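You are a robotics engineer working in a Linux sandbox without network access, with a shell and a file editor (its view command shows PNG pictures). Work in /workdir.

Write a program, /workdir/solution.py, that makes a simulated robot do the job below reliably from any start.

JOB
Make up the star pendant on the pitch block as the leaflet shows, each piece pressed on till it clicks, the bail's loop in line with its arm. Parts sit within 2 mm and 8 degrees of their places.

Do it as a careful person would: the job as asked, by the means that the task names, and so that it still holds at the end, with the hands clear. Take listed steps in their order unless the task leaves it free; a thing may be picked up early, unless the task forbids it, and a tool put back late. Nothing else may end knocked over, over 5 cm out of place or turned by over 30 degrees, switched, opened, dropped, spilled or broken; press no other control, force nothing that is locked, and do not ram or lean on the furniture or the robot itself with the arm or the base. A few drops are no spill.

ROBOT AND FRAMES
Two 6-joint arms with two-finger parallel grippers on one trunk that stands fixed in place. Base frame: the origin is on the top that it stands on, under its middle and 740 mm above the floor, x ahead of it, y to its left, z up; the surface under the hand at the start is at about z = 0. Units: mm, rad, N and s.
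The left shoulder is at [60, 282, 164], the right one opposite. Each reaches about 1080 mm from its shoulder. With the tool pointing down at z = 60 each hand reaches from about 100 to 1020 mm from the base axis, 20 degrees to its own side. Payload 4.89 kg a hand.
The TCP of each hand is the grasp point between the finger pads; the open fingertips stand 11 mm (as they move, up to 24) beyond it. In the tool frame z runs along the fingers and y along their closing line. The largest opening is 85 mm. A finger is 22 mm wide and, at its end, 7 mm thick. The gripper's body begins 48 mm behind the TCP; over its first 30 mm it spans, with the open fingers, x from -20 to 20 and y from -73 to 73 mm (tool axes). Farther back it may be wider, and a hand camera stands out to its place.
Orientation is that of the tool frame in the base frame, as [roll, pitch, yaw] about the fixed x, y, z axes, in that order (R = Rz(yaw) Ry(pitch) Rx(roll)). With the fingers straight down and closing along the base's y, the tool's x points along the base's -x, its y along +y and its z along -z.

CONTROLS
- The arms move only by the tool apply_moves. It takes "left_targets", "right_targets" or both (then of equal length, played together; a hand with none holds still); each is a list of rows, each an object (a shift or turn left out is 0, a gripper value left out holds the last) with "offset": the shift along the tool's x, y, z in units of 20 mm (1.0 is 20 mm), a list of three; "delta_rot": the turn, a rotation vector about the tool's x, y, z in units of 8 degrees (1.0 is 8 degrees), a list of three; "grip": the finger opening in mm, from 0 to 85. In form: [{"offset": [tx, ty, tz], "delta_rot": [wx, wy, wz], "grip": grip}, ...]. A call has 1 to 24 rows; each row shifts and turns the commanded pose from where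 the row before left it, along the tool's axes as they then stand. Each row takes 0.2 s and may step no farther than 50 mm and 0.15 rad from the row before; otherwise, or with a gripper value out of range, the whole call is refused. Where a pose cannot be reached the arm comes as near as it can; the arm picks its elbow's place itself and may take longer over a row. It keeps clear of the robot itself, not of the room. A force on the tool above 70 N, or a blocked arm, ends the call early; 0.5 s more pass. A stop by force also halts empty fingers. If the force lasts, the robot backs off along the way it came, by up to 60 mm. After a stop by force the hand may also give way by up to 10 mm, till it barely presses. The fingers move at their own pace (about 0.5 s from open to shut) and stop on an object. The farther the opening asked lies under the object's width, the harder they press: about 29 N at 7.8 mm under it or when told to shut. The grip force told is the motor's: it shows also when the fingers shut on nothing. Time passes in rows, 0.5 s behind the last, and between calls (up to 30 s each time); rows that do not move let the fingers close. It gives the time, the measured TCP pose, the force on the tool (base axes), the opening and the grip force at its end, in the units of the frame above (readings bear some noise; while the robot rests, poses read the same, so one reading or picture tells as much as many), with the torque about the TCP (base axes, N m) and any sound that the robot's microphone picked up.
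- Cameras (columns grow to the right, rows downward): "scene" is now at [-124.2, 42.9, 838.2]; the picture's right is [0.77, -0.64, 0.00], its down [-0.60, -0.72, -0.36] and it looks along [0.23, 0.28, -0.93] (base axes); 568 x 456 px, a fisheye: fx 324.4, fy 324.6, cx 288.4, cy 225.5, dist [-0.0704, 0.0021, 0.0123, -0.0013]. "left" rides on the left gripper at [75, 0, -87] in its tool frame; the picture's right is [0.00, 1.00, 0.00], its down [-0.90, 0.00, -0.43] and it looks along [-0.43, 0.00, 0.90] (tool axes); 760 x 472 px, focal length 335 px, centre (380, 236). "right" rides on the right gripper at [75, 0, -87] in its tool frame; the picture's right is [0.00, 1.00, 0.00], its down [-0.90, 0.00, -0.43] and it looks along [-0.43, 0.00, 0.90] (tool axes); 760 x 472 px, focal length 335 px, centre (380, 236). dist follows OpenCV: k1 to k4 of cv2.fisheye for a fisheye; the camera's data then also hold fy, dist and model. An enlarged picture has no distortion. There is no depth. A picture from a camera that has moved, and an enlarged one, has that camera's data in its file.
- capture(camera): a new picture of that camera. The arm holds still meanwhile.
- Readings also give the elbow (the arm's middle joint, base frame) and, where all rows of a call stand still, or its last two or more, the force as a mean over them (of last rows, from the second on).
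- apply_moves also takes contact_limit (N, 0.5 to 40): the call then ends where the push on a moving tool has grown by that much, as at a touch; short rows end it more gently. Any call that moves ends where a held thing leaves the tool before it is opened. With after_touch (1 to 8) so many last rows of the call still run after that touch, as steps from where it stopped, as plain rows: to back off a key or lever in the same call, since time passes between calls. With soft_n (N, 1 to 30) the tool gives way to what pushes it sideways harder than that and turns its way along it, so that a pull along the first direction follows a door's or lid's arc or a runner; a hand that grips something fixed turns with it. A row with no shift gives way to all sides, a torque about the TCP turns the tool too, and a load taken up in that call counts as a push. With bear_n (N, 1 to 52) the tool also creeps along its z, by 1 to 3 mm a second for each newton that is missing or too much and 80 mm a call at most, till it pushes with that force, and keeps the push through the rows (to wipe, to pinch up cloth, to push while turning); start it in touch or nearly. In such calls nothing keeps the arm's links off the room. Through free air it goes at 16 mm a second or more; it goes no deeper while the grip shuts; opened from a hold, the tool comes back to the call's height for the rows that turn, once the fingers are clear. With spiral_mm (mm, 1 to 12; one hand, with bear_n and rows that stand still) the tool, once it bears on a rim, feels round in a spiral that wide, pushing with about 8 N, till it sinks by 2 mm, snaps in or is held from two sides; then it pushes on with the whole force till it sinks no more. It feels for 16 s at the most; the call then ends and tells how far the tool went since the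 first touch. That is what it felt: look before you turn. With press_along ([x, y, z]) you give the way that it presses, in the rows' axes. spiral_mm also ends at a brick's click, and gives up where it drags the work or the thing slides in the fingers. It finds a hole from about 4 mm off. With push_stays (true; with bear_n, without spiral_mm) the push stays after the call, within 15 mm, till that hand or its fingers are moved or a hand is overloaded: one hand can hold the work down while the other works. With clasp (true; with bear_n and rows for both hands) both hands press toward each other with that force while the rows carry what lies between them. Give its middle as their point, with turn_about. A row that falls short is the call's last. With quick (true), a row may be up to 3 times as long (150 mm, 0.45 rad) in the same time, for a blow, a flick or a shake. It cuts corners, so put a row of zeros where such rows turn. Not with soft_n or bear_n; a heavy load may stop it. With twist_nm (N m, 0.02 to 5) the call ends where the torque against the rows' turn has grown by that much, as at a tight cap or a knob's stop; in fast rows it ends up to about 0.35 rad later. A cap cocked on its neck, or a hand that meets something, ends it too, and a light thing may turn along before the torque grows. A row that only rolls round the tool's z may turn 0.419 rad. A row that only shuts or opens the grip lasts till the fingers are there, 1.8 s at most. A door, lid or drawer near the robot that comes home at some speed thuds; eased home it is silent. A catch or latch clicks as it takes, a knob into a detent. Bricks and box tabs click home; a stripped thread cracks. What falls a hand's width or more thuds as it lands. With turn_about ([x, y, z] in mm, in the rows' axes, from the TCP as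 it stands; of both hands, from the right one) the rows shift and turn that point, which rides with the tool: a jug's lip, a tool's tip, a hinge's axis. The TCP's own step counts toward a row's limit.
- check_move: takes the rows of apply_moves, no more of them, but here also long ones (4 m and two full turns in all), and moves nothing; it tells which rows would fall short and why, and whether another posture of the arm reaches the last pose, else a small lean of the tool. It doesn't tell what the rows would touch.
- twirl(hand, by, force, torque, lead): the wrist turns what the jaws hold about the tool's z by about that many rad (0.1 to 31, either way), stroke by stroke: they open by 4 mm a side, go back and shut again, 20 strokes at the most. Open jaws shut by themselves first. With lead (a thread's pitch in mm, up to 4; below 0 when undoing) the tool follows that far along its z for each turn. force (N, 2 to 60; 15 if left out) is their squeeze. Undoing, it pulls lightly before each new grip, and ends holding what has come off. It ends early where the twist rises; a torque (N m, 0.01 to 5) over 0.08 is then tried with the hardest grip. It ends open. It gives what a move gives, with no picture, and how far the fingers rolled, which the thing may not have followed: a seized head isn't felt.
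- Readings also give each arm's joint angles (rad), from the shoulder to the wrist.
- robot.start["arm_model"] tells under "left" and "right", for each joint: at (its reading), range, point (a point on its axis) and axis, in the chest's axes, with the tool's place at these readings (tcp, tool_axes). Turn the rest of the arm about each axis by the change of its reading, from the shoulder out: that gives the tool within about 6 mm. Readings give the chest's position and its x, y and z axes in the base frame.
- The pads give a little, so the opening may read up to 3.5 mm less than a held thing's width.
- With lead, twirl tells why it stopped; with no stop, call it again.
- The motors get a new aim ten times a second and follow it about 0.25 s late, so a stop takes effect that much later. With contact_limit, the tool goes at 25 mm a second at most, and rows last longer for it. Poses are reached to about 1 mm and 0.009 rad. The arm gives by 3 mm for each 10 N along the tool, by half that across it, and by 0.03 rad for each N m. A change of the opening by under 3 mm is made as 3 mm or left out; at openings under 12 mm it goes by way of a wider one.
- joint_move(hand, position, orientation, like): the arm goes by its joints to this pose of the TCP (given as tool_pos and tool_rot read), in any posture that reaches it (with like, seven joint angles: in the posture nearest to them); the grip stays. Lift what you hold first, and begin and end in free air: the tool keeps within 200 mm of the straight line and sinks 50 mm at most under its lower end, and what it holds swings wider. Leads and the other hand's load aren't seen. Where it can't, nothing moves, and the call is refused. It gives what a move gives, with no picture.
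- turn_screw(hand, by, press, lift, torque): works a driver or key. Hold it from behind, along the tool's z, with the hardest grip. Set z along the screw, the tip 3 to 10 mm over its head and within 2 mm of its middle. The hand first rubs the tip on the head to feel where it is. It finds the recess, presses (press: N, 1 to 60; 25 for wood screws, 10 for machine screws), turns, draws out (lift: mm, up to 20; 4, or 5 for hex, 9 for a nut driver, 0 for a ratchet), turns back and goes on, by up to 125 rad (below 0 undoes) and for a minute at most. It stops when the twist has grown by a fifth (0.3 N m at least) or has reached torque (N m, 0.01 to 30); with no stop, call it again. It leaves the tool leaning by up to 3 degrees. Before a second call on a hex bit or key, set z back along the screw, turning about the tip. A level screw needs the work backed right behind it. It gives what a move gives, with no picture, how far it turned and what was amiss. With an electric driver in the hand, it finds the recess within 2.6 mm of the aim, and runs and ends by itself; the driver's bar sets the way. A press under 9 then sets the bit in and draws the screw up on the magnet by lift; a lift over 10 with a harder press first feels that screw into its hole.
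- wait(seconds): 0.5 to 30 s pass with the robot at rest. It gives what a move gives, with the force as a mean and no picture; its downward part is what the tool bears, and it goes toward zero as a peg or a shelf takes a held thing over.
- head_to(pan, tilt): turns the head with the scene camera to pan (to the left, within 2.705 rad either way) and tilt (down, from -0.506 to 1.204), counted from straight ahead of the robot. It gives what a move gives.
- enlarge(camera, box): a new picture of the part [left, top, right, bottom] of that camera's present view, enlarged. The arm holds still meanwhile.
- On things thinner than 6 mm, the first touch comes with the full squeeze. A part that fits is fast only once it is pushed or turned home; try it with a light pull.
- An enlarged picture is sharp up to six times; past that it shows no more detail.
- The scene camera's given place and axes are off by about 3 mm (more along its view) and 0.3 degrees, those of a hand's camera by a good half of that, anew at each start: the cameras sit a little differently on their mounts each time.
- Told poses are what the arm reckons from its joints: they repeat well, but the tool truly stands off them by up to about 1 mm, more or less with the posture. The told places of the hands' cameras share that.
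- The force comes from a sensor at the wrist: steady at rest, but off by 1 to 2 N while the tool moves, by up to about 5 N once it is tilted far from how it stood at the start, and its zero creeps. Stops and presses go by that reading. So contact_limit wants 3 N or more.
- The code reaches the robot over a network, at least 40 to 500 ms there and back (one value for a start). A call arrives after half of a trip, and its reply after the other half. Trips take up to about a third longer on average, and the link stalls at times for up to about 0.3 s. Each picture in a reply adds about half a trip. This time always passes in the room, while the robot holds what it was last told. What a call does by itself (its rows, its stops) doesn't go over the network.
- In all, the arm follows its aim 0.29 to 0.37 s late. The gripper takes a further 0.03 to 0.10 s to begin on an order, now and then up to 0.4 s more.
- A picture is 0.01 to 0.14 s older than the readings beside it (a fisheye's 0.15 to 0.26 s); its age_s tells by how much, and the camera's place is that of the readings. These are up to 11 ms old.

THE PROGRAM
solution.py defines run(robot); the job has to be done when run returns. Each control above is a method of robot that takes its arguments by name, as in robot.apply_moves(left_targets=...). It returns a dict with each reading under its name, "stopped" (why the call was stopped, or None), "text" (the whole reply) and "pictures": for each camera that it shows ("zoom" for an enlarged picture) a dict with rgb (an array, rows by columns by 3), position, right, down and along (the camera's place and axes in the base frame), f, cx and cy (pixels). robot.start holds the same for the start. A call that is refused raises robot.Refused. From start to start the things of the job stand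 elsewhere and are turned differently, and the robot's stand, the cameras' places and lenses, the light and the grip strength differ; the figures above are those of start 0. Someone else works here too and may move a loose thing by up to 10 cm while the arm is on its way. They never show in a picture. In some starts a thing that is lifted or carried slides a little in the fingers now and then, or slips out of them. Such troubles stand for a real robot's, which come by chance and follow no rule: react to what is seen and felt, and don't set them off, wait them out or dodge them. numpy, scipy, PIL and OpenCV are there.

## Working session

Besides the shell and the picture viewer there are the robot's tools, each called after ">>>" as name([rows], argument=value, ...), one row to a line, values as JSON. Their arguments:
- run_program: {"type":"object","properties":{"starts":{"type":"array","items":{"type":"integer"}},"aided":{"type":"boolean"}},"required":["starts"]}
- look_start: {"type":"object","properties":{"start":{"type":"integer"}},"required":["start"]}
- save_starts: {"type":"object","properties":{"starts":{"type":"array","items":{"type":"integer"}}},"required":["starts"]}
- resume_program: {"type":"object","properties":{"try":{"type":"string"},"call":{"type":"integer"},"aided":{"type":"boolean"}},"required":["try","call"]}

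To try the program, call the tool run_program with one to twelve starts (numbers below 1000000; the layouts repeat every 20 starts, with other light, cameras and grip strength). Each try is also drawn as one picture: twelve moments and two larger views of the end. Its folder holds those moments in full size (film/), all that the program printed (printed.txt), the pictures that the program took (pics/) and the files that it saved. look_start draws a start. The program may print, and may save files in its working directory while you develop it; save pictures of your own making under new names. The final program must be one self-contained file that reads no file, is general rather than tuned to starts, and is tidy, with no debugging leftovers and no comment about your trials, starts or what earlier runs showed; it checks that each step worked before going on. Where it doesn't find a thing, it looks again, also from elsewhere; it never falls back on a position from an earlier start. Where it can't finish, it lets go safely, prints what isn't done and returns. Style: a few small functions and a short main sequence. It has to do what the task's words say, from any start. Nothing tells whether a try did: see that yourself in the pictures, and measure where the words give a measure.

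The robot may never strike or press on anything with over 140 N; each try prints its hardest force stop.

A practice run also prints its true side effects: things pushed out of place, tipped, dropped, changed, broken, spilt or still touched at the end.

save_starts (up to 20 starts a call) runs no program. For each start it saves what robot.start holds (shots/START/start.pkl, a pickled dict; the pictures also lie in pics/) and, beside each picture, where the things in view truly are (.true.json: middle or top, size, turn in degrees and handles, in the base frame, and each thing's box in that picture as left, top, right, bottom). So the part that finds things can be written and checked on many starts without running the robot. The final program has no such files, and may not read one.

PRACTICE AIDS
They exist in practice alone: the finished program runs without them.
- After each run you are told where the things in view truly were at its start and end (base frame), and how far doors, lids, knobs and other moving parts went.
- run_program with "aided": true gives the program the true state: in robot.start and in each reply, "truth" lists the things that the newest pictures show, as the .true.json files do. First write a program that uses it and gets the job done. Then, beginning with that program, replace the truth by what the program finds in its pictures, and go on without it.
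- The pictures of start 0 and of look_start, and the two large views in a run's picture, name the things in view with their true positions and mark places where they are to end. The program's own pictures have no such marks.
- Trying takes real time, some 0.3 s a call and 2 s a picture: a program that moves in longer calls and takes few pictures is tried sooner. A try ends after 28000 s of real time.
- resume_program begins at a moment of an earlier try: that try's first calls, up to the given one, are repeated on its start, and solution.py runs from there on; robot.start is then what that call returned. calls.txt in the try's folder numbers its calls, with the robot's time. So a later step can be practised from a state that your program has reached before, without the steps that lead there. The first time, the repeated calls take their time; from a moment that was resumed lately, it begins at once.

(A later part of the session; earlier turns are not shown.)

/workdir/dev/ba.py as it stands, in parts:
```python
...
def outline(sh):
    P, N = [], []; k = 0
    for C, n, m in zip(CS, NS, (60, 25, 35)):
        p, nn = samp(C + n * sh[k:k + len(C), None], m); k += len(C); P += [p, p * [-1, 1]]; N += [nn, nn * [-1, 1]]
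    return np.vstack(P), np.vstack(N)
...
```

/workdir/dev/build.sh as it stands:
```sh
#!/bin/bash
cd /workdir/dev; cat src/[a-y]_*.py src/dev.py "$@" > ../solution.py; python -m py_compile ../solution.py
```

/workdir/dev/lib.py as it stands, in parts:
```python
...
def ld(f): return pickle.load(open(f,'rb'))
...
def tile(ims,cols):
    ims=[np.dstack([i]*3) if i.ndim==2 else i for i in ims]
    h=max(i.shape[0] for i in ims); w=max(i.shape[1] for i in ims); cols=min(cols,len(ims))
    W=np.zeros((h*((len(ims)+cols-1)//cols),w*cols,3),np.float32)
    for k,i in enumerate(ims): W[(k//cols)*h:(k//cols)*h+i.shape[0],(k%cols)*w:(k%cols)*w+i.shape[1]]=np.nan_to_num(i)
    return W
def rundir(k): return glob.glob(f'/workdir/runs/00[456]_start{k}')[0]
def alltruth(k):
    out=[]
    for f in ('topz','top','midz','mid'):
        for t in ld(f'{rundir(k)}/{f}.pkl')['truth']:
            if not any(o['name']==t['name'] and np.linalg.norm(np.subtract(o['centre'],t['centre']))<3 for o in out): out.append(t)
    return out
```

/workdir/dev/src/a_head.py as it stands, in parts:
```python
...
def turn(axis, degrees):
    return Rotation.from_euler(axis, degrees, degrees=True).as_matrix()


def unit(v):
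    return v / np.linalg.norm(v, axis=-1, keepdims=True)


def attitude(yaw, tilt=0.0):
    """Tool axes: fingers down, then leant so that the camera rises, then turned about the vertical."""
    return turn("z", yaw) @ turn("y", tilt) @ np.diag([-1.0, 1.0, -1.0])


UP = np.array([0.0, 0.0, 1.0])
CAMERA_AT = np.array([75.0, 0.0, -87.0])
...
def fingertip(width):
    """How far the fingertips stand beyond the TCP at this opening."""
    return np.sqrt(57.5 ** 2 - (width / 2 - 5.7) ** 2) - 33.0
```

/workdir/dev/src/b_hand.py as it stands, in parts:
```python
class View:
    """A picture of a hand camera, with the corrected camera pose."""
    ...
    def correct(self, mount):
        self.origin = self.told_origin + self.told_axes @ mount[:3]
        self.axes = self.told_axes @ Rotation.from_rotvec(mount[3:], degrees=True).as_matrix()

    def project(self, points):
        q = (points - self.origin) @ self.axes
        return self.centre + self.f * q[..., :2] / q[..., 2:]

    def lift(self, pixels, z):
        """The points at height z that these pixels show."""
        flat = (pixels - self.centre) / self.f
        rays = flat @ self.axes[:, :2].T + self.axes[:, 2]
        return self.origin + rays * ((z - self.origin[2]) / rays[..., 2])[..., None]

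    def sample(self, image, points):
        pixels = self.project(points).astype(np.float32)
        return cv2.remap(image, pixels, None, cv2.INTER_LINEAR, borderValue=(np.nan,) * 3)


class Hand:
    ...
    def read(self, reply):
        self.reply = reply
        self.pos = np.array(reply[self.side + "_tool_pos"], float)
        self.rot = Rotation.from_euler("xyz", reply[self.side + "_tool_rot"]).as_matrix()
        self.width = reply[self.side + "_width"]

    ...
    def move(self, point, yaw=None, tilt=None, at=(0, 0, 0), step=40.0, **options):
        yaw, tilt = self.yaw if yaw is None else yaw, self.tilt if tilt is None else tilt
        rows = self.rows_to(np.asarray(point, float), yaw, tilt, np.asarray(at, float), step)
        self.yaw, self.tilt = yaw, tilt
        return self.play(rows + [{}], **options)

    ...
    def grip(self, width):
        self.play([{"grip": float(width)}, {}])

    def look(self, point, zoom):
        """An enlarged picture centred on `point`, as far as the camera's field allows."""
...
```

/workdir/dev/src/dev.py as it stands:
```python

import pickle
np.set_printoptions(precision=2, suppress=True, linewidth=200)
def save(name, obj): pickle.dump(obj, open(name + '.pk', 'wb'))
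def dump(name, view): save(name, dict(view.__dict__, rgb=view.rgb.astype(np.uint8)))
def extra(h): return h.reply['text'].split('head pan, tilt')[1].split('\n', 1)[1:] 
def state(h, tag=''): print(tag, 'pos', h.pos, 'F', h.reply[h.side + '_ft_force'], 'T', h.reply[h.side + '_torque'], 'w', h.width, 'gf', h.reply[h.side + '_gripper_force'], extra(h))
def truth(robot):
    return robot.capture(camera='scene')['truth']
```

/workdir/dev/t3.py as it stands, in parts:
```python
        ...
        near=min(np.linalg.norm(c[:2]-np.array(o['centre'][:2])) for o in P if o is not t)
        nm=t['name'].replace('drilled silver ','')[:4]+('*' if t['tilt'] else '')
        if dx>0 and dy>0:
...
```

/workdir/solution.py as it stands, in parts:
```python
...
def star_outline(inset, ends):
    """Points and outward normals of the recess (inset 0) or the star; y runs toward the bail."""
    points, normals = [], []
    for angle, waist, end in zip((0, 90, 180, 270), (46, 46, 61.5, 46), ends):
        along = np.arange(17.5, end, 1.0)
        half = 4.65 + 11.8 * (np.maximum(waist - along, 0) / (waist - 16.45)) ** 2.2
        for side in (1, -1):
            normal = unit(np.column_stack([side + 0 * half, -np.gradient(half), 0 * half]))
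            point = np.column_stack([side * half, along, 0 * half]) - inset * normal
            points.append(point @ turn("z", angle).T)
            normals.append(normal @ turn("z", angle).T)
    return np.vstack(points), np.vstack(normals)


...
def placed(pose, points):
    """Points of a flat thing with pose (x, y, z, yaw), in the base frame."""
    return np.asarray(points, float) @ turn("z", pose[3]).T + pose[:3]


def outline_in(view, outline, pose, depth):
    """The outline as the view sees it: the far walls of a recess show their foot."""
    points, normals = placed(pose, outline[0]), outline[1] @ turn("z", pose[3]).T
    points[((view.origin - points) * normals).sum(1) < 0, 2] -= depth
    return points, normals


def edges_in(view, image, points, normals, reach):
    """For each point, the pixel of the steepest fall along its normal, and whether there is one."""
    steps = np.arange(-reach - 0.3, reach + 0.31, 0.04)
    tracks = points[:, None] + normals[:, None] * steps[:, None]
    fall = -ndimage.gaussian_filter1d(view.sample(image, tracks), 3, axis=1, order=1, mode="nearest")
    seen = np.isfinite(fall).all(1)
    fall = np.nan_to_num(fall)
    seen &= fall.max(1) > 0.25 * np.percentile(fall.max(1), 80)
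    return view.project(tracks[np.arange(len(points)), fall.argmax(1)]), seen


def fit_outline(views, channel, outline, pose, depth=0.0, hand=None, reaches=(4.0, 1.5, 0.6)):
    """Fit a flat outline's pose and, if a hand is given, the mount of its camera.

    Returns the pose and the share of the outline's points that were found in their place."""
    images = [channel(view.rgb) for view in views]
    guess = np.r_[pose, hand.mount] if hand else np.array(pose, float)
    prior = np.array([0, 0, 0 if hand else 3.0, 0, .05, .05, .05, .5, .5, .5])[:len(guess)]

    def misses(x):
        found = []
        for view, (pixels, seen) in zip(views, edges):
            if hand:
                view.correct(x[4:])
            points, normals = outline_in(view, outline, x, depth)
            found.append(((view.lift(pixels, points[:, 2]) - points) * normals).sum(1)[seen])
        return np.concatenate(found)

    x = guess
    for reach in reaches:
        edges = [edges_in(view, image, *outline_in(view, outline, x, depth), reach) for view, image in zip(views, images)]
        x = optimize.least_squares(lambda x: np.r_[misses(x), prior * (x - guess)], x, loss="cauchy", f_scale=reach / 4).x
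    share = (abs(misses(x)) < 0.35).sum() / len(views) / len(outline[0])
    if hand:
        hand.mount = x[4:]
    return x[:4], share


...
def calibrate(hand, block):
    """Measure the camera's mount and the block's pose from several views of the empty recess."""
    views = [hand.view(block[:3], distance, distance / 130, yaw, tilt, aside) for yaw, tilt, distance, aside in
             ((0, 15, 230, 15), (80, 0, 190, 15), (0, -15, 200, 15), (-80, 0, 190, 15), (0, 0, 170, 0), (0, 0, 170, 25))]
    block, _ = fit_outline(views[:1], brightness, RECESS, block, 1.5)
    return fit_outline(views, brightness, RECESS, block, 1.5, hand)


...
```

View /workdir/pics/a.png

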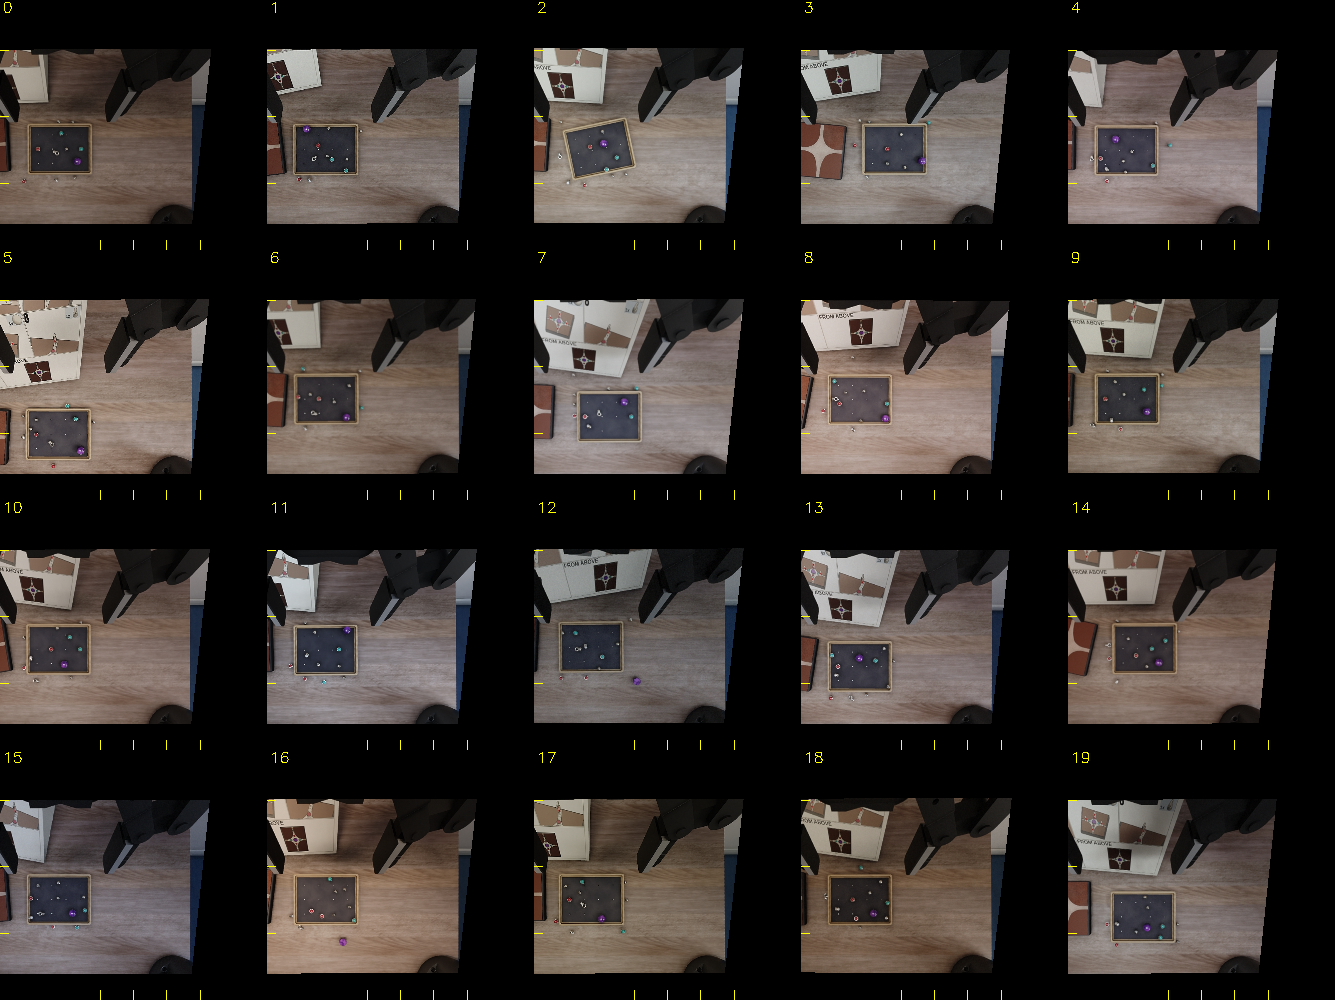

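View /workdir/pics/b.png

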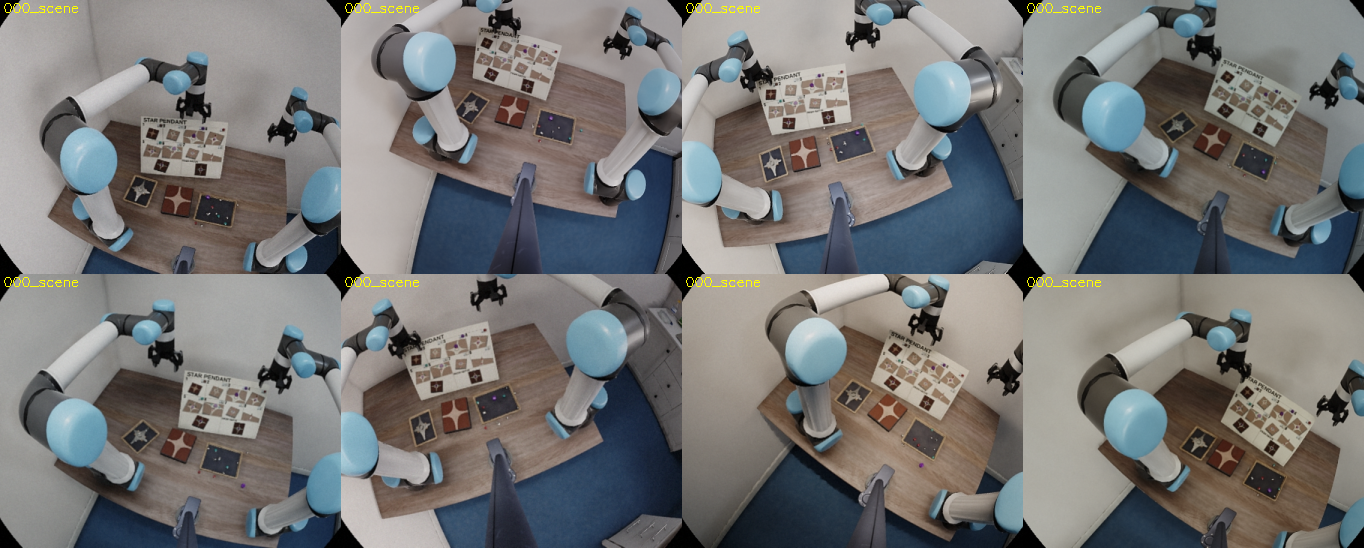

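```bash
cd /workdir/dev; cat > src/c_outline.py <<'E'
def star_outline(inset, ends):
    """Points and outward normals of the recess (inset 0) or the star; y runs toward the bail."""
    points, normals = [], []
    for angle, waist, end in zip((0, 90, 180, 270), (46, 46, 61.5, 46), ends):
        along = np.arange(17.5, end, 1.0)
        half = 4.65 + 11.8 * (np.maximum(waist - along, 0) / (waist - 16.45)) ** 2.2
        for side in (1, -1):
            normal = unit(np.column_stack([side + 0 * half, -np.gradient(half), 0 * half]))
            point = np.column_stack([side * half, along, 0 * half]) - inset * normal
            points.append(point @ turn("z", angle).T)
            normals.append(normal @ turn("z", angle).T)
    return np.vstack(points), np.vstack(normals)


def rectangle(half_x, half_y):
    """Points and outward normals round a rectangle."""
    points, normals = [], []
    for angle, (reach, half) in zip((0, 90, 180, 270), [(half_x, half_y), (half_y, half_x)] * 2):
        along = np.arange(-half, half, 1.5)
        points.append(np.column_stack([reach + 0 * along, along, 0 * along]) @ turn("z", angle).T)
        normals.append(np.tile(turn("z", angle)[:, 0], (len(along), 1)))
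    return np.vstack(points), np.vstack(normals)


RECESS = star_outline(0.0, (70, 60, 72, 60))
STAR = star_outline(0.45, (59, 45, 61, 45))
FELT = rectangle(89, 69)


def placed(pose, points):
    """Points of a flat thing with pose (x, y, z, yaw), in the base frame."""
    return np.asarray(points, float) @ turn("z", pose[3]).T + pose[:3]


def edge_field(image, blur, faint):
    """Edge directions as doubled angles, with strengths that level off above `faint`."""
    image = cv2.GaussianBlur(image, (0, 0), blur).reshape(*image.shape[:2], -1)
    down, right = np.nan_to_num(np.gradient(image, axis=(0, 1)))
    field = np.dstack([(right ** 2 - down ** 2).sum(-1), (2 * right * down).sum(-1)])
    return (field / ((right ** 2 + down ** 2).sum(-1, keepdims=True) + faint ** 2)).astype(np.float32)


def plan_grid(view, z, reach, step):
    """A level grid round the middle of the view; x grows with the column and y with the row."""
    steps = np.arange(-reach, reach, step)
    return view.lift(np.array([380, 236]), z) + np.dstack([*np.meshgrid(steps, steps), np.zeros((len(steps),) * 2)])


def search_outline(view, outline, z):
    """The pose in which an outline best meets the edges anywhere in a picture, and how well."""
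    grid = plan_grid(view, z, 330, 1.5)
    field = edge_field(np.log(view.sample(view.rgb, grid) + 20), 0.8, 0.06)
    best = (-1, None)
    for yaw in range(-180, 180, 3):
        points, normals = (part @ turn("z", yaw).T for part in outline)
        columns, rows = np.rint(points[:, :2].T / 1.5 + 80).astype(int)
        angle = 2 * np.arctan2(normals[:, 1], normals[:, 0])
        pattern = np.zeros((161, 161, 2), np.float32)
        np.add.at(pattern, (rows, columns), np.column_stack([np.cos(angle), np.sin(angle)]) / len(angle))
        _, score, _, (column, row) = cv2.minMaxLoc(cv2.matchTemplate(field, pattern, cv2.TM_CCORR))
        if score > best[0]:
            best = score, np.r_[grid[row + 80, column + 80], yaw]
    return best[::-1]


def outline_in(view, outline, pose, depth):
    """The outline as the view sees it: the far walls of a recess show their foot."""
    points, normals = placed(pose, outline[0]), outline[1] @ turn("z", pose[3]).T
    points[((view.origin - points) * normals).sum(1) < 0, 2] -= depth
    return points, normals


def edges_in(view, image, points, normals, reach):
    """For each point, the pixel of the steepest fall along its normal, and whether there is one."""
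    steps = np.arange(-reach - 0.3, reach + 0.31, 0.04)
    tracks = points[:, None] + normals[:, None] * steps[:, None]
    fall = -ndimage.gaussian_filter1d(view.sample(image, tracks), 3, axis=1, order=1, mode="nearest")
    seen = np.isfinite(fall).all(1)
    fall = np.nan_to_num(fall)
    seen &= fall.max(1) > 0.25 * np.percentile(fall.max(1), 80)
    return view.project(tracks[np.arange(len(points)), fall.argmax(1)]), seen


def fit_outline(views, channel, outline, pose, depth=0.0, hand=None, reaches=(4.0, 1.5, 0.6)):
    """Fit a flat outline's pose and, if a hand is given, the mount of its camera.

    Returns the pose and the share of the outline's points that were found in their place."""
    images = [channel(view.rgb) for view in views]
    guess = np.r_[pose, hand.mount] if hand else np.array(pose, float)
    prior = np.array([0, 0, 0 if hand else 3.0, 0, .05, .05, .05, .5, .5, .5])[:len(guess)]

    def misses(x):
        found = []
        for view, (pixels, seen) in zip(views, edges):
            if hand:
                view.correct(x[4:])
            points, normals = outline_in(view, outline, x, depth)
            found.append(((view.lift(pixels, points[:, 2]) - points) * normals).sum(1)[seen])
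        return np.concatenate(found)

    x = guess
    for reach in reaches:
        edges = [edges_in(view, image, *outline_in(view, outline, x, depth), reach) for view, image in zip(views, images)]
        x = optimize.least_squares(lambda x: np.r_[misses(x), prior * (x - guess)], x, loss="cauchy", f_scale=reach / 4).x
    share = (abs(misses(x)) < 0.35).sum() / len(views) / len(outline[0])
    if hand:
        hand.mount = x[4:]
    return x[:4], share


def brightness(rgb):
    return np.sqrt(rgb[..., 1] + rgb[..., 2])


def darkness(rgb):
    return -np.sqrt(rgb[..., 0])


def calibrate(hand, block):
    """Measure the camera's mount and the block's pose from several views of the empty recess."""
    views = [hand.view(block[:3], distance, distance / 130, yaw, tilt, aside) for yaw, tilt, distance, aside in
             ((0, 15, 230, 15), (80, 0, 190, 15), (0, -15, 200, 15), (-80, 0, 190, 15), (0, 0, 170, 0), (0, 0, 170, 25))]
    block, _ = fit_outline(views[:1], brightness, RECESS, block, 1.5)
    return fit_outline(views, brightness, RECESS, block, 1.5, hand)


E
cat >> lib.py <<'E'
class H0: mount=np.zeros(6)
def oldview(k,name):
    d=ld(f'{rundir(k)}/{name}.pkl'); return View(list(d['pictures'].values())[0],H0)
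E
cat > t5.py <<'E'
from lib import *
import time
for k in range(20):
    N={t['name']:t for t in alltruth(k)}; s=f'{k}'; t0=time.time()
    mid,top=oldview(k,'mid'),oldview(k,'top')
    for v,o,z,n in ((mid,RECESS,23.5,'pitch block'),(mid,STAR,14.3,'big silver star'),(top,FELT,6,'stone tray'),(top,STAR,14.3,None),(top,RECESS,23.5,'pitch block')):
        p,q=search_outline(v,o,z)
        if n: s+=f" | {q:.2f} {np.round(p[:2]-N[n]['centre'][:2])} {(p[3]-N[n]['yaw']+180)%360-180:.0f}"
        else: s+=f' | {q:.2f}'
    print(s, round(time.time()-t0,1))
E
python t5.py
```

```text
0 | 0.97 [ 3. -1.] 0 | 0.96 [  13. -206.] 4 | 0.91 [-2.  0.] 0 | 0.50 | 0.42 [  60. -303.] 90 5.7
1 | 0.94 [2. 1.] -1 | 0.95 [   6. -194.] 6 | 0.89 [-3. -2.] 0 | 0.95 | 0.95 [2. 1.] -1 5.4
2 | 0.97 [3. 0.] 1 | 0.96 [2. 1.] -1 | 0.91 [-1. -3.] 0 | 0.96 | 0.97 [4. 0.] 1 5.4
3 | 0.96 [ 3. -1.] -1 | 0.96 [  -5. -165.] -6 | 0.89 [-2. -5.] 0 | 0.95 | 0.96 [ 2. -2.] -1 5.8
4 | 0.94 [-1.  4.] 1 | 0.96 [  30. -209.] 16 | 0.84 [ 1. -2.] 0 | 0.48 | 0.39 [  39. -306.] 88 5.5
5 | 0.94 [0. 2.] 0 | 0.94 [ -11. -186.] -4 | 0.90 [-5. -1.] 0 | 0.48 | 0.45 [ 76. -71.] 93 5.3
6 | 0.95 [ 5. -1.] 1 | 0.94 [ -30. -251.] -12 | 0.88 [-1.  1.] 0 | 0.95 | 0.96 [ 2. -4.] 1 5.9
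7 | 0.95 [2. 1.] 0 | 0.95 [1. 3.] 0 | 0.92 [-3. -2.] 0 | 0.94 | 0.96 [2. 2.] 0 5.5
8 | 0.89 [2. 1.] -1 | 0.92 [ -24. -185.] -8 | 0.89 [-3. -2.] 0 | 0.47 | 0.41 [-15. -72.] 179 5.8
9 | 0.96 [ 4. -1.] 0 | 0.95 [   8. -196.] 20 | 0.93 [-1. -4.] 0 | 0.50 | 0.42 [ -0. -75.] 0 5.6
10 | 0.96 [2. 2.] 0 | 0.96 [  17. -203.] 25 | 0.87 [-2. -2.] 0 | 0.49 | 0.39 [  63. -296.] 81 6.1
11 | 0.95 [-1.  3.] 1 | 0.96 [   6. -155.] 0 | 0.88 [3. 6.] 0 | 0.49 | 0.44 [ -2. -72.] 1 5.2
12 | 0.96 [2. 1.] -1 | 0.95 [-0. -1.] 0 | 0.90 [-3.  2.] -1 | 0.50 | 0.45 [ -5. -72.] -1 5.5
13 | 0.96 [2. 1.] 0 | 0.96 [  -2. -187.] -11 | 0.90 [-3. -3.] 0 | 0.97 | 0.97 [ 2. -2.] 0 5.3
14 | 0.94 [ 1. -2.] 1 | 0.95 [ 3. -2.] -1 | 0.92 [-1. -5.] 0 | 0.96 | 0.96 [-1. -3.] 1 6.0
15 | 0.94 [1. 1.] -1 | 0.95 [-0. -1.] -1 | 0.89 [-3.  2.] 0 | 0.48 | 0.41 [100. -78.] 170 5.8
16 | 0.96 [0. 0.] 1 | 0.95 [  22. -194.] -7 | 0.91 [-2. -4.] 0 | 0.50 | 0.41 [-19. -70.] -179 6.0
17 | 0.93 [-3.  3.] -1 | 0.94 [-0.  4.] 0 | 0.92 [-3.  1.] 0 | 0.51 | 0.92 [-4.  4.] -1 5.3
18 | 0.95 [2. 2.] -1 | 0.96 [-0. -1.] 1 | 0.91 [-3. -4.] 0 | 0.50 | 0.46 [  2. -75.] -1 5.5
19 | 0.97 [-1.  2.] 0 | 0.95 [   9. -181.] -8 | 0.92 [-3.  4.] 0 | 0.97 | 0.97 [1. 2.] 0 5.2
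```

```bash
cd /workdir/dev; cat > t6.py <<'E'
from lib import *
def disc(d): return cv2.getStructuringElement(cv2.MORPH_ELLIPSE,(d,d))
def spots(view):
    grid=plan_grid(view,9.0,260,0.5)
    rgb=view.sample(view.rgb,grid); inside=cv2.erode(np.isfinite(rgb[...,0]).astype(np.uint8),disc(9))>0
    rgb=np.nan_to_num(rgb); level=np.median(rgb[inside],0); rgb=rgb/level.mean()
    r,g,b=cv2.GaussianBlur(rgb,(0,0),1.0).transpose(2,0,1); tot=r+g+b+0.3
    maps={'garnet':(r-2.2*np.maximum(g,b))/tot,'turquoise':(np.minimum(g,b)-1.5*r)/tot,'amethyst':(np.minimum(r,b)-1.4*g)/tot}
    out=[]
    for k,m in maps.items():
        m=cv2.GaussianBlur(np.clip(m,0,.05)/.05*inside,(0,0),6 if k!='amethyst' else 10)
        pk=(m==cv2.dilate(m,disc(21)))&(m>.1)
        out+=[(k,grid[i,j],m[i,j]) for i,j in zip(*np.nonzero(pk))]
    white=np.minimum(np.minimum(rgb[...,0],rgb[...,1]),rgb[...,2]*1.1)
    m=cv2.morphologyEx(white,cv2.MORPH_TOPHAT,disc(31))
    line=np.zeros_like(m)
    for a in range(0,180,15):
        k=np.zeros((51,51),np.uint8); d=np.rint(25*turn('z',a)[:2,0]).astype(int); cv2.line(k,tuple(25-d),tuple(25+d),1)
        line=np.maximum(line,cv2.morphologyEx(white,cv2.MORPH_OPEN,k))
    m=cv2.GaussianBlur(np.clip(white-line-.1,0,.6)*inside,(0,0),6)
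    pk=(m==cv2.dilate(m,disc(21)))&(m>.03)
    out+=[('silver',grid[i,j],m[i,j]) for i,j in zip(*np.nonzero(pk))]
    return out
import time
for k in range(20):
    T=[t for t in alltruth(k) if t['size'][0]<30]; v=oldview(k,'topz'); t0=time.time(); S=spots(v); s=f'{k} {time.time()-t0:.1f}s'
    used=set(); res={}
    for kind,p,m in S:
        d=[np.linalg.norm(p[:2]-t['centre'][:2]) for t in T]; i=int(np.argmin(d))
        if d[i]<9:
            nm=T[i]['name'].replace('drilled silver ','')[:4]
            if kind=='silver' and nm in('garn','turq','amet'): continue
            used.add(i); res.setdefault(kind[:4]+('' if kind[:4]==nm else ':'+nm),[]).append(f'{m:.2f}')
        elif kind!='silver' or m>.06: res.setdefault('FP'+kind[:4],[]).append(f'{m:.2f}')
    print(s,' '.join(f"{a}={','.join(sorted(b,reverse=True)[:6])}" for a,b in sorted(res.items())),'MISS',[(T[i]['name'],v.project(np.array(T[i]['centre'])).round()) for i in range(len(T)) if i not in used])
E
python t6.py
```

```text
0 0.5s FPsilv=0.09 amet=0.77 garn=0.54,0.52 silv:bail=0.41 silv:ball=0.34,0.26,0.22,0.14 silv:moon=0.16 turq=0.68,0.67 MISS []
1 0.4s FPsilv=0.40,0.14,0.08,0.07 amet=0.75 garn=0.54,0.51 silv:bail=0.40 silv:ball=0.36,0.35,0.34,0.17 silv:moon=0.21 turq=0.72,0.72 MISS []
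2 0.4s FPsilv=0.29 amet=0.70 garn=0.45,0.44 silv:bail=0.19 silv:ball=0.34,0.17,0.08,0.07 silv:moon=0.22 turq=0.69,0.66 MISS []
3 0.4s FPsilv=0.29 amet=0.71 garn=0.44,0.44 silv:bail=0.33 silv:ball=0.35,0.35,0.23,0.09 silv:moon=0.15 turq=0.73 MISS []
4 0.4s amet=0.71 garn=0.39,0.38 silv:bail=0.20 silv:ball=0.34,0.33,0.32,0.16 silv:moon=0.48 turq=0.64,0.63 MISS []
5 0.4s FPamet=0.32 FPgarn=0.17 FPsilv=0.39,0.35,0.07 FPturq=0.17,0.17 amet=0.78 garn=0.52 silv:bail=0.37 silv:ball=0.35,0.34,0.15,0.15 silv:moon=0.18 turq=0.66,0.64 MISS [('garnet setting', array([417., -66.]))]
6 0.4s FPsilv=0.09,0.07 amet=0.73 garn=0.45,0.42 silv:bail=0.41 silv:ball=0.37,0.36,0.35,0.14 silv:moon=0.22 turq=0.62 MISS [('turquoise setting', array([511., 477.]))]
7 0.4s FPsilv=0.07 amet=0.67 garn=0.23,0.19 silv:bail=0.38 silv:ball=0.22,0.13,0.09,0.08 silv:moon=0.44 turq=0.69,0.66 MISS []
8 0.4s amet=0.73 garn=0.48,0.47 silv:bail=0.32 silv:ball=0.30,0.26,0.24 silv:moon=0.08 turq=0.62,0.59 MISS [('drilled silver ball', array([424., 543.]))]
9 0.4s amet=0.71 garn=0.48,0.41 silv:bail=0.11 silv:ball=0.37,0.36,0.25,0.12 silv:moon=0.47 turq=0.70,0.63 MISS []
10 0.4s FPsilv=0.16 amet=0.75 garn=0.50,0.48 silv:bail=0.13 silv:ball=0.28,0.23,0.16,0.11 silv:moon=0.42 turq=0.68,0.65 MISS []
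11 0.4s FPsilv=0.08,0.08,0.06 amet=0.72 garn=0.42,0.40 silv:bail=0.29 silv:ball=0.35,0.33,0.18,0.10 silv:moon=0.45 turq=0.74,0.67 MISS []
12 0.4s amet=0.72 garn=0.42,0.34 silv:bail=0.38 silv:ball=0.38,0.33,0.28,0.06 silv:moon=0.47 turq=0.74,0.71 MISS []
13 0.4s FPsilv=0.15 amet=0.71 garn=0.45,0.39 silv:bail=0.13 silv:ball=0.37,0.32,0.09,0.09 silv:moon=0.44 turq=0.67,0.67 MISS []
14 0.4s FPsilv=0.10 amet=0.76 garn=0.43,0.43 silv:bail=0.23 silv:ball=0.36,0.36,0.18,0.13 silv:moon=0.25 turq=0.65,0.65 MISS []
15 0.4s FPsilv=0.10 amet=0.71 garn=0.46,0.36 silv:bail=0.35 silv:ball=0.34,0.33,0.32,0.31 silv:moon=0.27 turq=0.72,0.68 MISS []
16 0.4s FPsilv=0.22 amet=0.89 garn=0.54,0.44 silv:bail=0.09,0.09 silv:ball=0.25,0.25,0.22,0.21 silv:moon=0.12 turq=0.64,0.60 MISS []
17 0.4s FPsilv=0.46,0.09,0.07 amet=0.76 garn=0.60,0.59 silv:bail=0.38 silv:ball=0.33,0.32,0.14,0.13 silv:moon=0.20 turq=0.69,0.67 MISS []
18 0.4s FPgarn=0.57,0.36,0.32,0.10 FPsilv=0.19,0.18,0.11,0.10 amet=0.78 garn=0.55,0.50 silv:bail=0.19 silv:ball=0.38,0.38,0.35,0.16 silv:moon=0.48 turq=0.60 MISS [('turquoise setting', array([384., 483.]))]
19 0.4s FPsilv=0.16 amet=0.72 garn=0.44,0.31 silv:bail=0.28 silv:ball=0.32,0.30,0.08,0.08 silv:moon=0.46 turq=0.74,0.72 MISS []
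```

```bash
cd /workdir/dev; cat > t7.py <<'E'
from lib import *
for k in range(20):
    N={t['name']:t for t in alltruth(k)}; lf=N['leaflet']; pose=np.r_[lf['centre'][:2],0,lf['yaw']]
    s=f'{k} '
    for nm in ('mid','top'):
        v=oldview(k,nm); w=v.rgb.min(-1)
        xs=np.arange(-200,200,2.)
        prof=[np.nanmedian(v.sample(w,placed(pose,np.dstack([xs,0*xs+d,0*xs])))) for d in (-130,-110,-102,-99,-96,-93,-90,-87,-84)]
        s+=f' {nm} med {np.median(w):.0f} p80 {np.percentile(w,80):.0f} p99 {np.percentile(w,99):.0f} prof {np.round(prof)}'
    print(s)
E
python t7.py
```

```text
0  mid med 53 p80 90 p99 138 prof [ 61.  33.  25.  22.  24.  92.  96.  93. 101.] top med 59 p80 86 p99 147 prof [ 64.  55.  47.  40.  58. 129. 118. 134. 136.]
1  mid med 70 p80 104 p99 178 prof [ 82.  56.  46.  41.  27. 117. 118.  94. 125.] top med 79 p80 109 p99 188 prof [ 82.  71.  61.  55.  44.  98. 154. 152. 158.]
2  mid med 79 p80 128 p99 184 prof [ 91.  73.  65.  53.  42.  45. 148. 145. 140.] top med 101 p80 137 p99 198 prof [ 99.  87.  77.  71.  61.  67. 171. 168. 169.]
3  mid med 80 p80 124 p99 187 prof [112.  88.  79.  70.  58. 156. 166. 148. 157.] top med 97 p80 132 p99 187 prof [ 89.  74.  73.  60.  46. 163. 164. 133. 169.]
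4  mid med 87 p80 133 p99 173 prof [ 67.  50.  31. 126. 142. 128. 148. 144. 145.] top med 99 p80 134 p99 183 prof [ 95.  77.  54. 109. 163. 148. 169. 171. 171.]
5  mid med 79 p80 125 p99 203 prof [120. 117. 102.  92. 188. 187. 192. 193. 193.] top med 101 p80 134 p99 197 prof [115. 107.  92.  84. 165. 182. 180. 185. 186.]
6  mid med 69 p80 106 p99 150 prof [ 66.  41.  33.  27.  27.  94. 114. 105. 118.] top med 75 p80 104 p99 159 prof [ 75.  65.  51.  39.  92. 142. 139. 142. 147.]
7  mid med 88 p80 126 p99 193 prof [118. 108.  92.  85. 117. 174. 170. 165. 171.] top med 111 p80 143 p99 200 prof [123. 113. 100.  93. 134. 179. 179. 183. 186.]
8  mid med 87 p80 129 p99 171 prof [106.  88.  70.  58. 137. 156. 136. 146. 141.] top med 110 p80 142 p99 199 prof [ 96.  88.  77.  58. 139. 161. 139. 161. 155.]
9  mid med 48 p80 89 p99 145 prof [ 70.  56.  51.  46.  33.  80. 117. 106. 123.] top med 79 p80 115 p99 176 prof [ 77.  66.  56.  48.  39. 130. 142. 134. 139.]
10  mid med 61 p80 101 p99 148 prof [ 65.  51.  41.  27.  44. 110. 114. 115. 121.] top med 81 p80 112 p99 170 prof [ 86.  70.  60.  48.  55. 149. 133. 154. 127.]
11  mid med 76 p80 138 p99 211 prof [ 73.  49.  37.  53. 149. 141. 157. 157. 160.] top med 86 p80 128 p99 195 prof [ 81.  69.  47. 162. 164. 153. 168. 171. 172.]
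12  mid med 51 p80 93 p99 140 prof [ 72.  63.  52.  45.  59. 126. 114. 111. 115.] top med 77 p80 106 p99 151 prof [ 54.  56.  48.  40.  43. 124. 124. 122. 125.]
13  mid med 73 p80 108 p99 181 prof [ 97.  87.  76.  67.  87. 163. 147. 161. 151.] top med 91 p80 122 p99 192 prof [102.  94.  86.  76.  94. 175. 154. 177. 178.]
14  mid med 63 p80 107 p99 167 prof [ 87.  73.  67.  64.  51.  67. 139. 134. 141.] top med 75 p80 104 p99 161 prof [ 72.  62.  50.  42.  42. 108. 134. 122. 123.]
15  mid med 69 p80 112 p99 163 prof [ 54.  46.  34.  25.  77. 119. 104. 126. 127.] top med 82 p80 113 p99 169 prof [ 84.  74.  61.  52.  69. 152. 140. 156. 158.]
16  mid med 74 p80 116 p99 160 prof [ 79.  67.  45.  40.  43. 106. 106. 110. 105.] top med 83 p80 116 p99 173 prof [ 83.  77.  73.  63.  57. 149. 149. 131. 140.]
17  mid med 62 p80 105 p99 156 prof [ 58.  49.  42.  35.  27. 107. 104.  89. 110.] top med 69 p80 98 p99 154 prof [ 57.  60.  54.  44.  29. 127. 118. 133. 131.]
18  mid med 50 p80 88 p99 160 prof [ 47.  42.  27.  23. 109. 120. 104. 130. 114.] top med 53 p80 81 p99 144 prof [ 53.  41.  29.  33. 117. 111. 121. 110.  96.]
19  mid med 63 p80 103 p99 172 prof [ 99.  85.  73.  62. 116. 155. 137. 151. 150.] top med 85 p80 117 p99 182 prof [104.  96.  84.  75. 106. 161. 144. 160. 157.]
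```

```bash
cd /workdir/dev; python - <<'E'
s=open('src/c_outline.py').read()
a=s.index('def search_outline'); b=s.index('def outline_in')
s=s[:a]+'''def search_outline(view, outline, z, yaws=range(-180, 180, 3), faint=0.06, avoid=None):
    """The pose in which an outline best meets the edges anywhere in a picture, and how well."""
    grid = plan_grid(view, z, 450, 1.8)
    field = edge_field(np.log(view.sample(view.rgb, grid) + 20), 0.8, faint)
    if avoid is not None:
        field[np.linalg.norm(grid - avoid[:3], axis=-1) < 85] = 0
    half = int(np.linalg.norm(outline[0], axis=1).max() / 1.8) + 1
    best = None, -1
    for yaw in yaws:
        points, normals = (part @ turn("z", yaw).T for part in outline)
        columns, rows = np.rint(points[:, :2].T / 1.8 + half).astype(int)
        angle = 2 * np.arctan2(normals[:, 1], normals[:, 0])
        pattern = np.zeros((2 * half + 1, 2 * half + 1, 2), np.float32)
        np.add.at(pattern, (rows, columns), np.column_stack([np.cos(angle), np.sin(angle)]) / len(angle))
        _, score, _, (column, row) = cv2.minMaxLoc(cv2.matchTemplate(field, pattern, cv2.TM_CCORR))
        if score > best[1]:
            best = np.r_[grid[row + half, column + half], yaw], score
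    return best


'''+s[b:]
s=s.replace("FELT = rectangle(89, 69)\n","FELT = rectangle(89, 69)\nPITCH = tuple(map(np.vstack, zip(RECESS, rectangle(63, 74))))\nLEAFLET_FOOT = tuple(part[:280] for part in rectangle(0, 210))\n")
open('src/c_outline.py','w').write(s)
E
cat > src/d_room.py <<'E'
def gripper_gap(obstacles, point, yaw, tilt, at, width, opening):
    """How far the hand stays from the obstacles when its point `at` is at `point` (below 0: it hits)."""
    tip, half = fingertip(opening), opening / 2
    boxes = np.array([[-11, 11, width / 2, half + 7.5, tip - 19, tip], [-12, 12, -99, half + 13, -27, tip - 19],
                      [-20, 20, -99, max(62, half + 35), -80, -20], [-50, 50, -99, 50, -300, -80],
                      [40, 100, -99, 45, -115, -70]])
    inside = (obstacles - point) @ attitude(yaw, tilt) + at
    inside[:, 1] = abs(inside[:, 1])
    return np.maximum(boxes[:, ::2] - inside[:, None], inside[:, None] - boxes[:, 1::2]).max(-1).min()


def rim(pose, half_x, half_y, z):
    return placed([*pose[:2], z, pose[3]], rectangle(half_x, half_y)[0])


def disc(centre, radius, z):
    angles = np.arange(0, 2 * np.pi, 1.5 / radius)
    return np.column_stack([centre[0] + radius * np.cos(angles), centre[1] + radius * np.sin(angles), z + 0 * angles])


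def leaflet_faces(foot):
    along, up = (part.ravel() for part in np.meshgrid(np.arange(-216, 217, 12), np.arange(0, 266, 12)))
    return placed(foot, np.vstack([np.column_stack([96 + side * 96 * (1 - up / 265), along, up]) for side in (-1, 1)]))


def tray_parts(tray):
    pins = [(x, y, 4) for x in (-63, -21, 21, 63) for y in (-42, 0, 42)]
    return np.vstack([rim(tray, 89 + d, 69 + d, 13) for d in (0, 3, 6)] + [placed(tray, pins)])


def viewpoints(obstacles, point, count):
    """Yaws, well apart, from which the camera can come close and see the point unhidden."""
    at = CAMERA_AT + turn("y", -25) @ UP * 175
    yaws = np.arange(-120, 181, 15)
    worth = []
    for yaw in yaws:
        ray = attitude(yaw) @ unit(CAMERA_AT - at)
        along = (obstacles - point) @ ray
        hidden = np.linalg.norm(obstacles - point - np.maximum(along, 0)[:, None] * ray, axis=1)[along > 0].min()
        worth.append(min(hidden, 8) - abs(yaw - 30) / 200 - 99 * (gripper_gap(obstacles, point, yaw, 0, at, 0, 40) < 8))
    chosen = []
    for yaw in yaws[np.argsort(worth)[::-1][:(np.array(worth) > -9).sum()]]:
        if all(100 <= abs(yaw - other) <= 260 for other in chosen):
            chosen.append(yaw)
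    return sorted(chosen[:count])


E
cat > e9.py <<'E'
def run(robot):
    L, R = Hand(robot, 'left'), Hand(robot, 'right')
    for h in (L, R): h.move([*h.pos[:2], 390])
    L.move([400, 330, 420]); R.grip(40)
    R.move([310, 100, 360], 0, 10)
    v = R.look(R.pos, 1); dump('over', v)
    block, q1 = search_outline(v, PITCH, 23.5); star, q2 = search_outline(v, STAR, 14.3, avoid=block)
    tray, q3 = search_outline(v, FELT, 6, range(-180, 0, 2)); foot, q4 = search_outline(v, LEAFLET_FOOT, 0, range(-30, 31), 0.2)
    print(np.array([q1, q2, q3, q4]), block, star, tray, foot)
    R.move([block[0], block[1], 200], 0, 0)
    block, q = calibrate(R, block); print(block, q, R.mount)
    T = []
    for k, dx in enumerate((-50, 50)):
        R.move([tray[0], tray[1], 200], 0, 0)
        v = R.view(tray[:3] + [dx, 0, 0], 340, 2.2, 0, 15, 15); dump(f'tray{k}', v)
        for t in robot.enlarge(camera='right', box=[150, 100, 610, 400])['truth']:
            if t['size'][0] < 30 and not any(np.linalg.norm(np.subtract(o['centre'], t['centre'])) < 3 for o in T): T.append(t)
    tray, q = fit_outline([v], darkness, FELT, tray); print(tray, q)
    obstacles = np.vstack([tray_parts(tray), leaflet_faces(foot), rim(block, 67, 78, 24)])
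    R.move([tray[0], tray[1], 100], 0, 0)
    info = []
    for i, t in enumerate(T):
        p = np.array(t['centre']); yaws = viewpoints(obstacles, p, 3)
        if 'garnet' in t['name'] or 'turq' in t['name']: yaws = yaws[:2]
        for j, yaw in enumerate(yaws):
            if j == 0: R.move([*(R.pos[:2] + p[:2]) / 2 - [30, 0], 100], 0)
            dump(f'p{i}_{j}', R.view(p, 175, 6, yaw, 0, 25))
        info.append((t, yaws))
    save('info', dict(info=info, mount=R.mount, block=block, tray=tray, foot=foot, star=star))
    R.move([250, R.pos[1], 150], 0)
E
./build.sh e9.py
```

```text
(no output)
```

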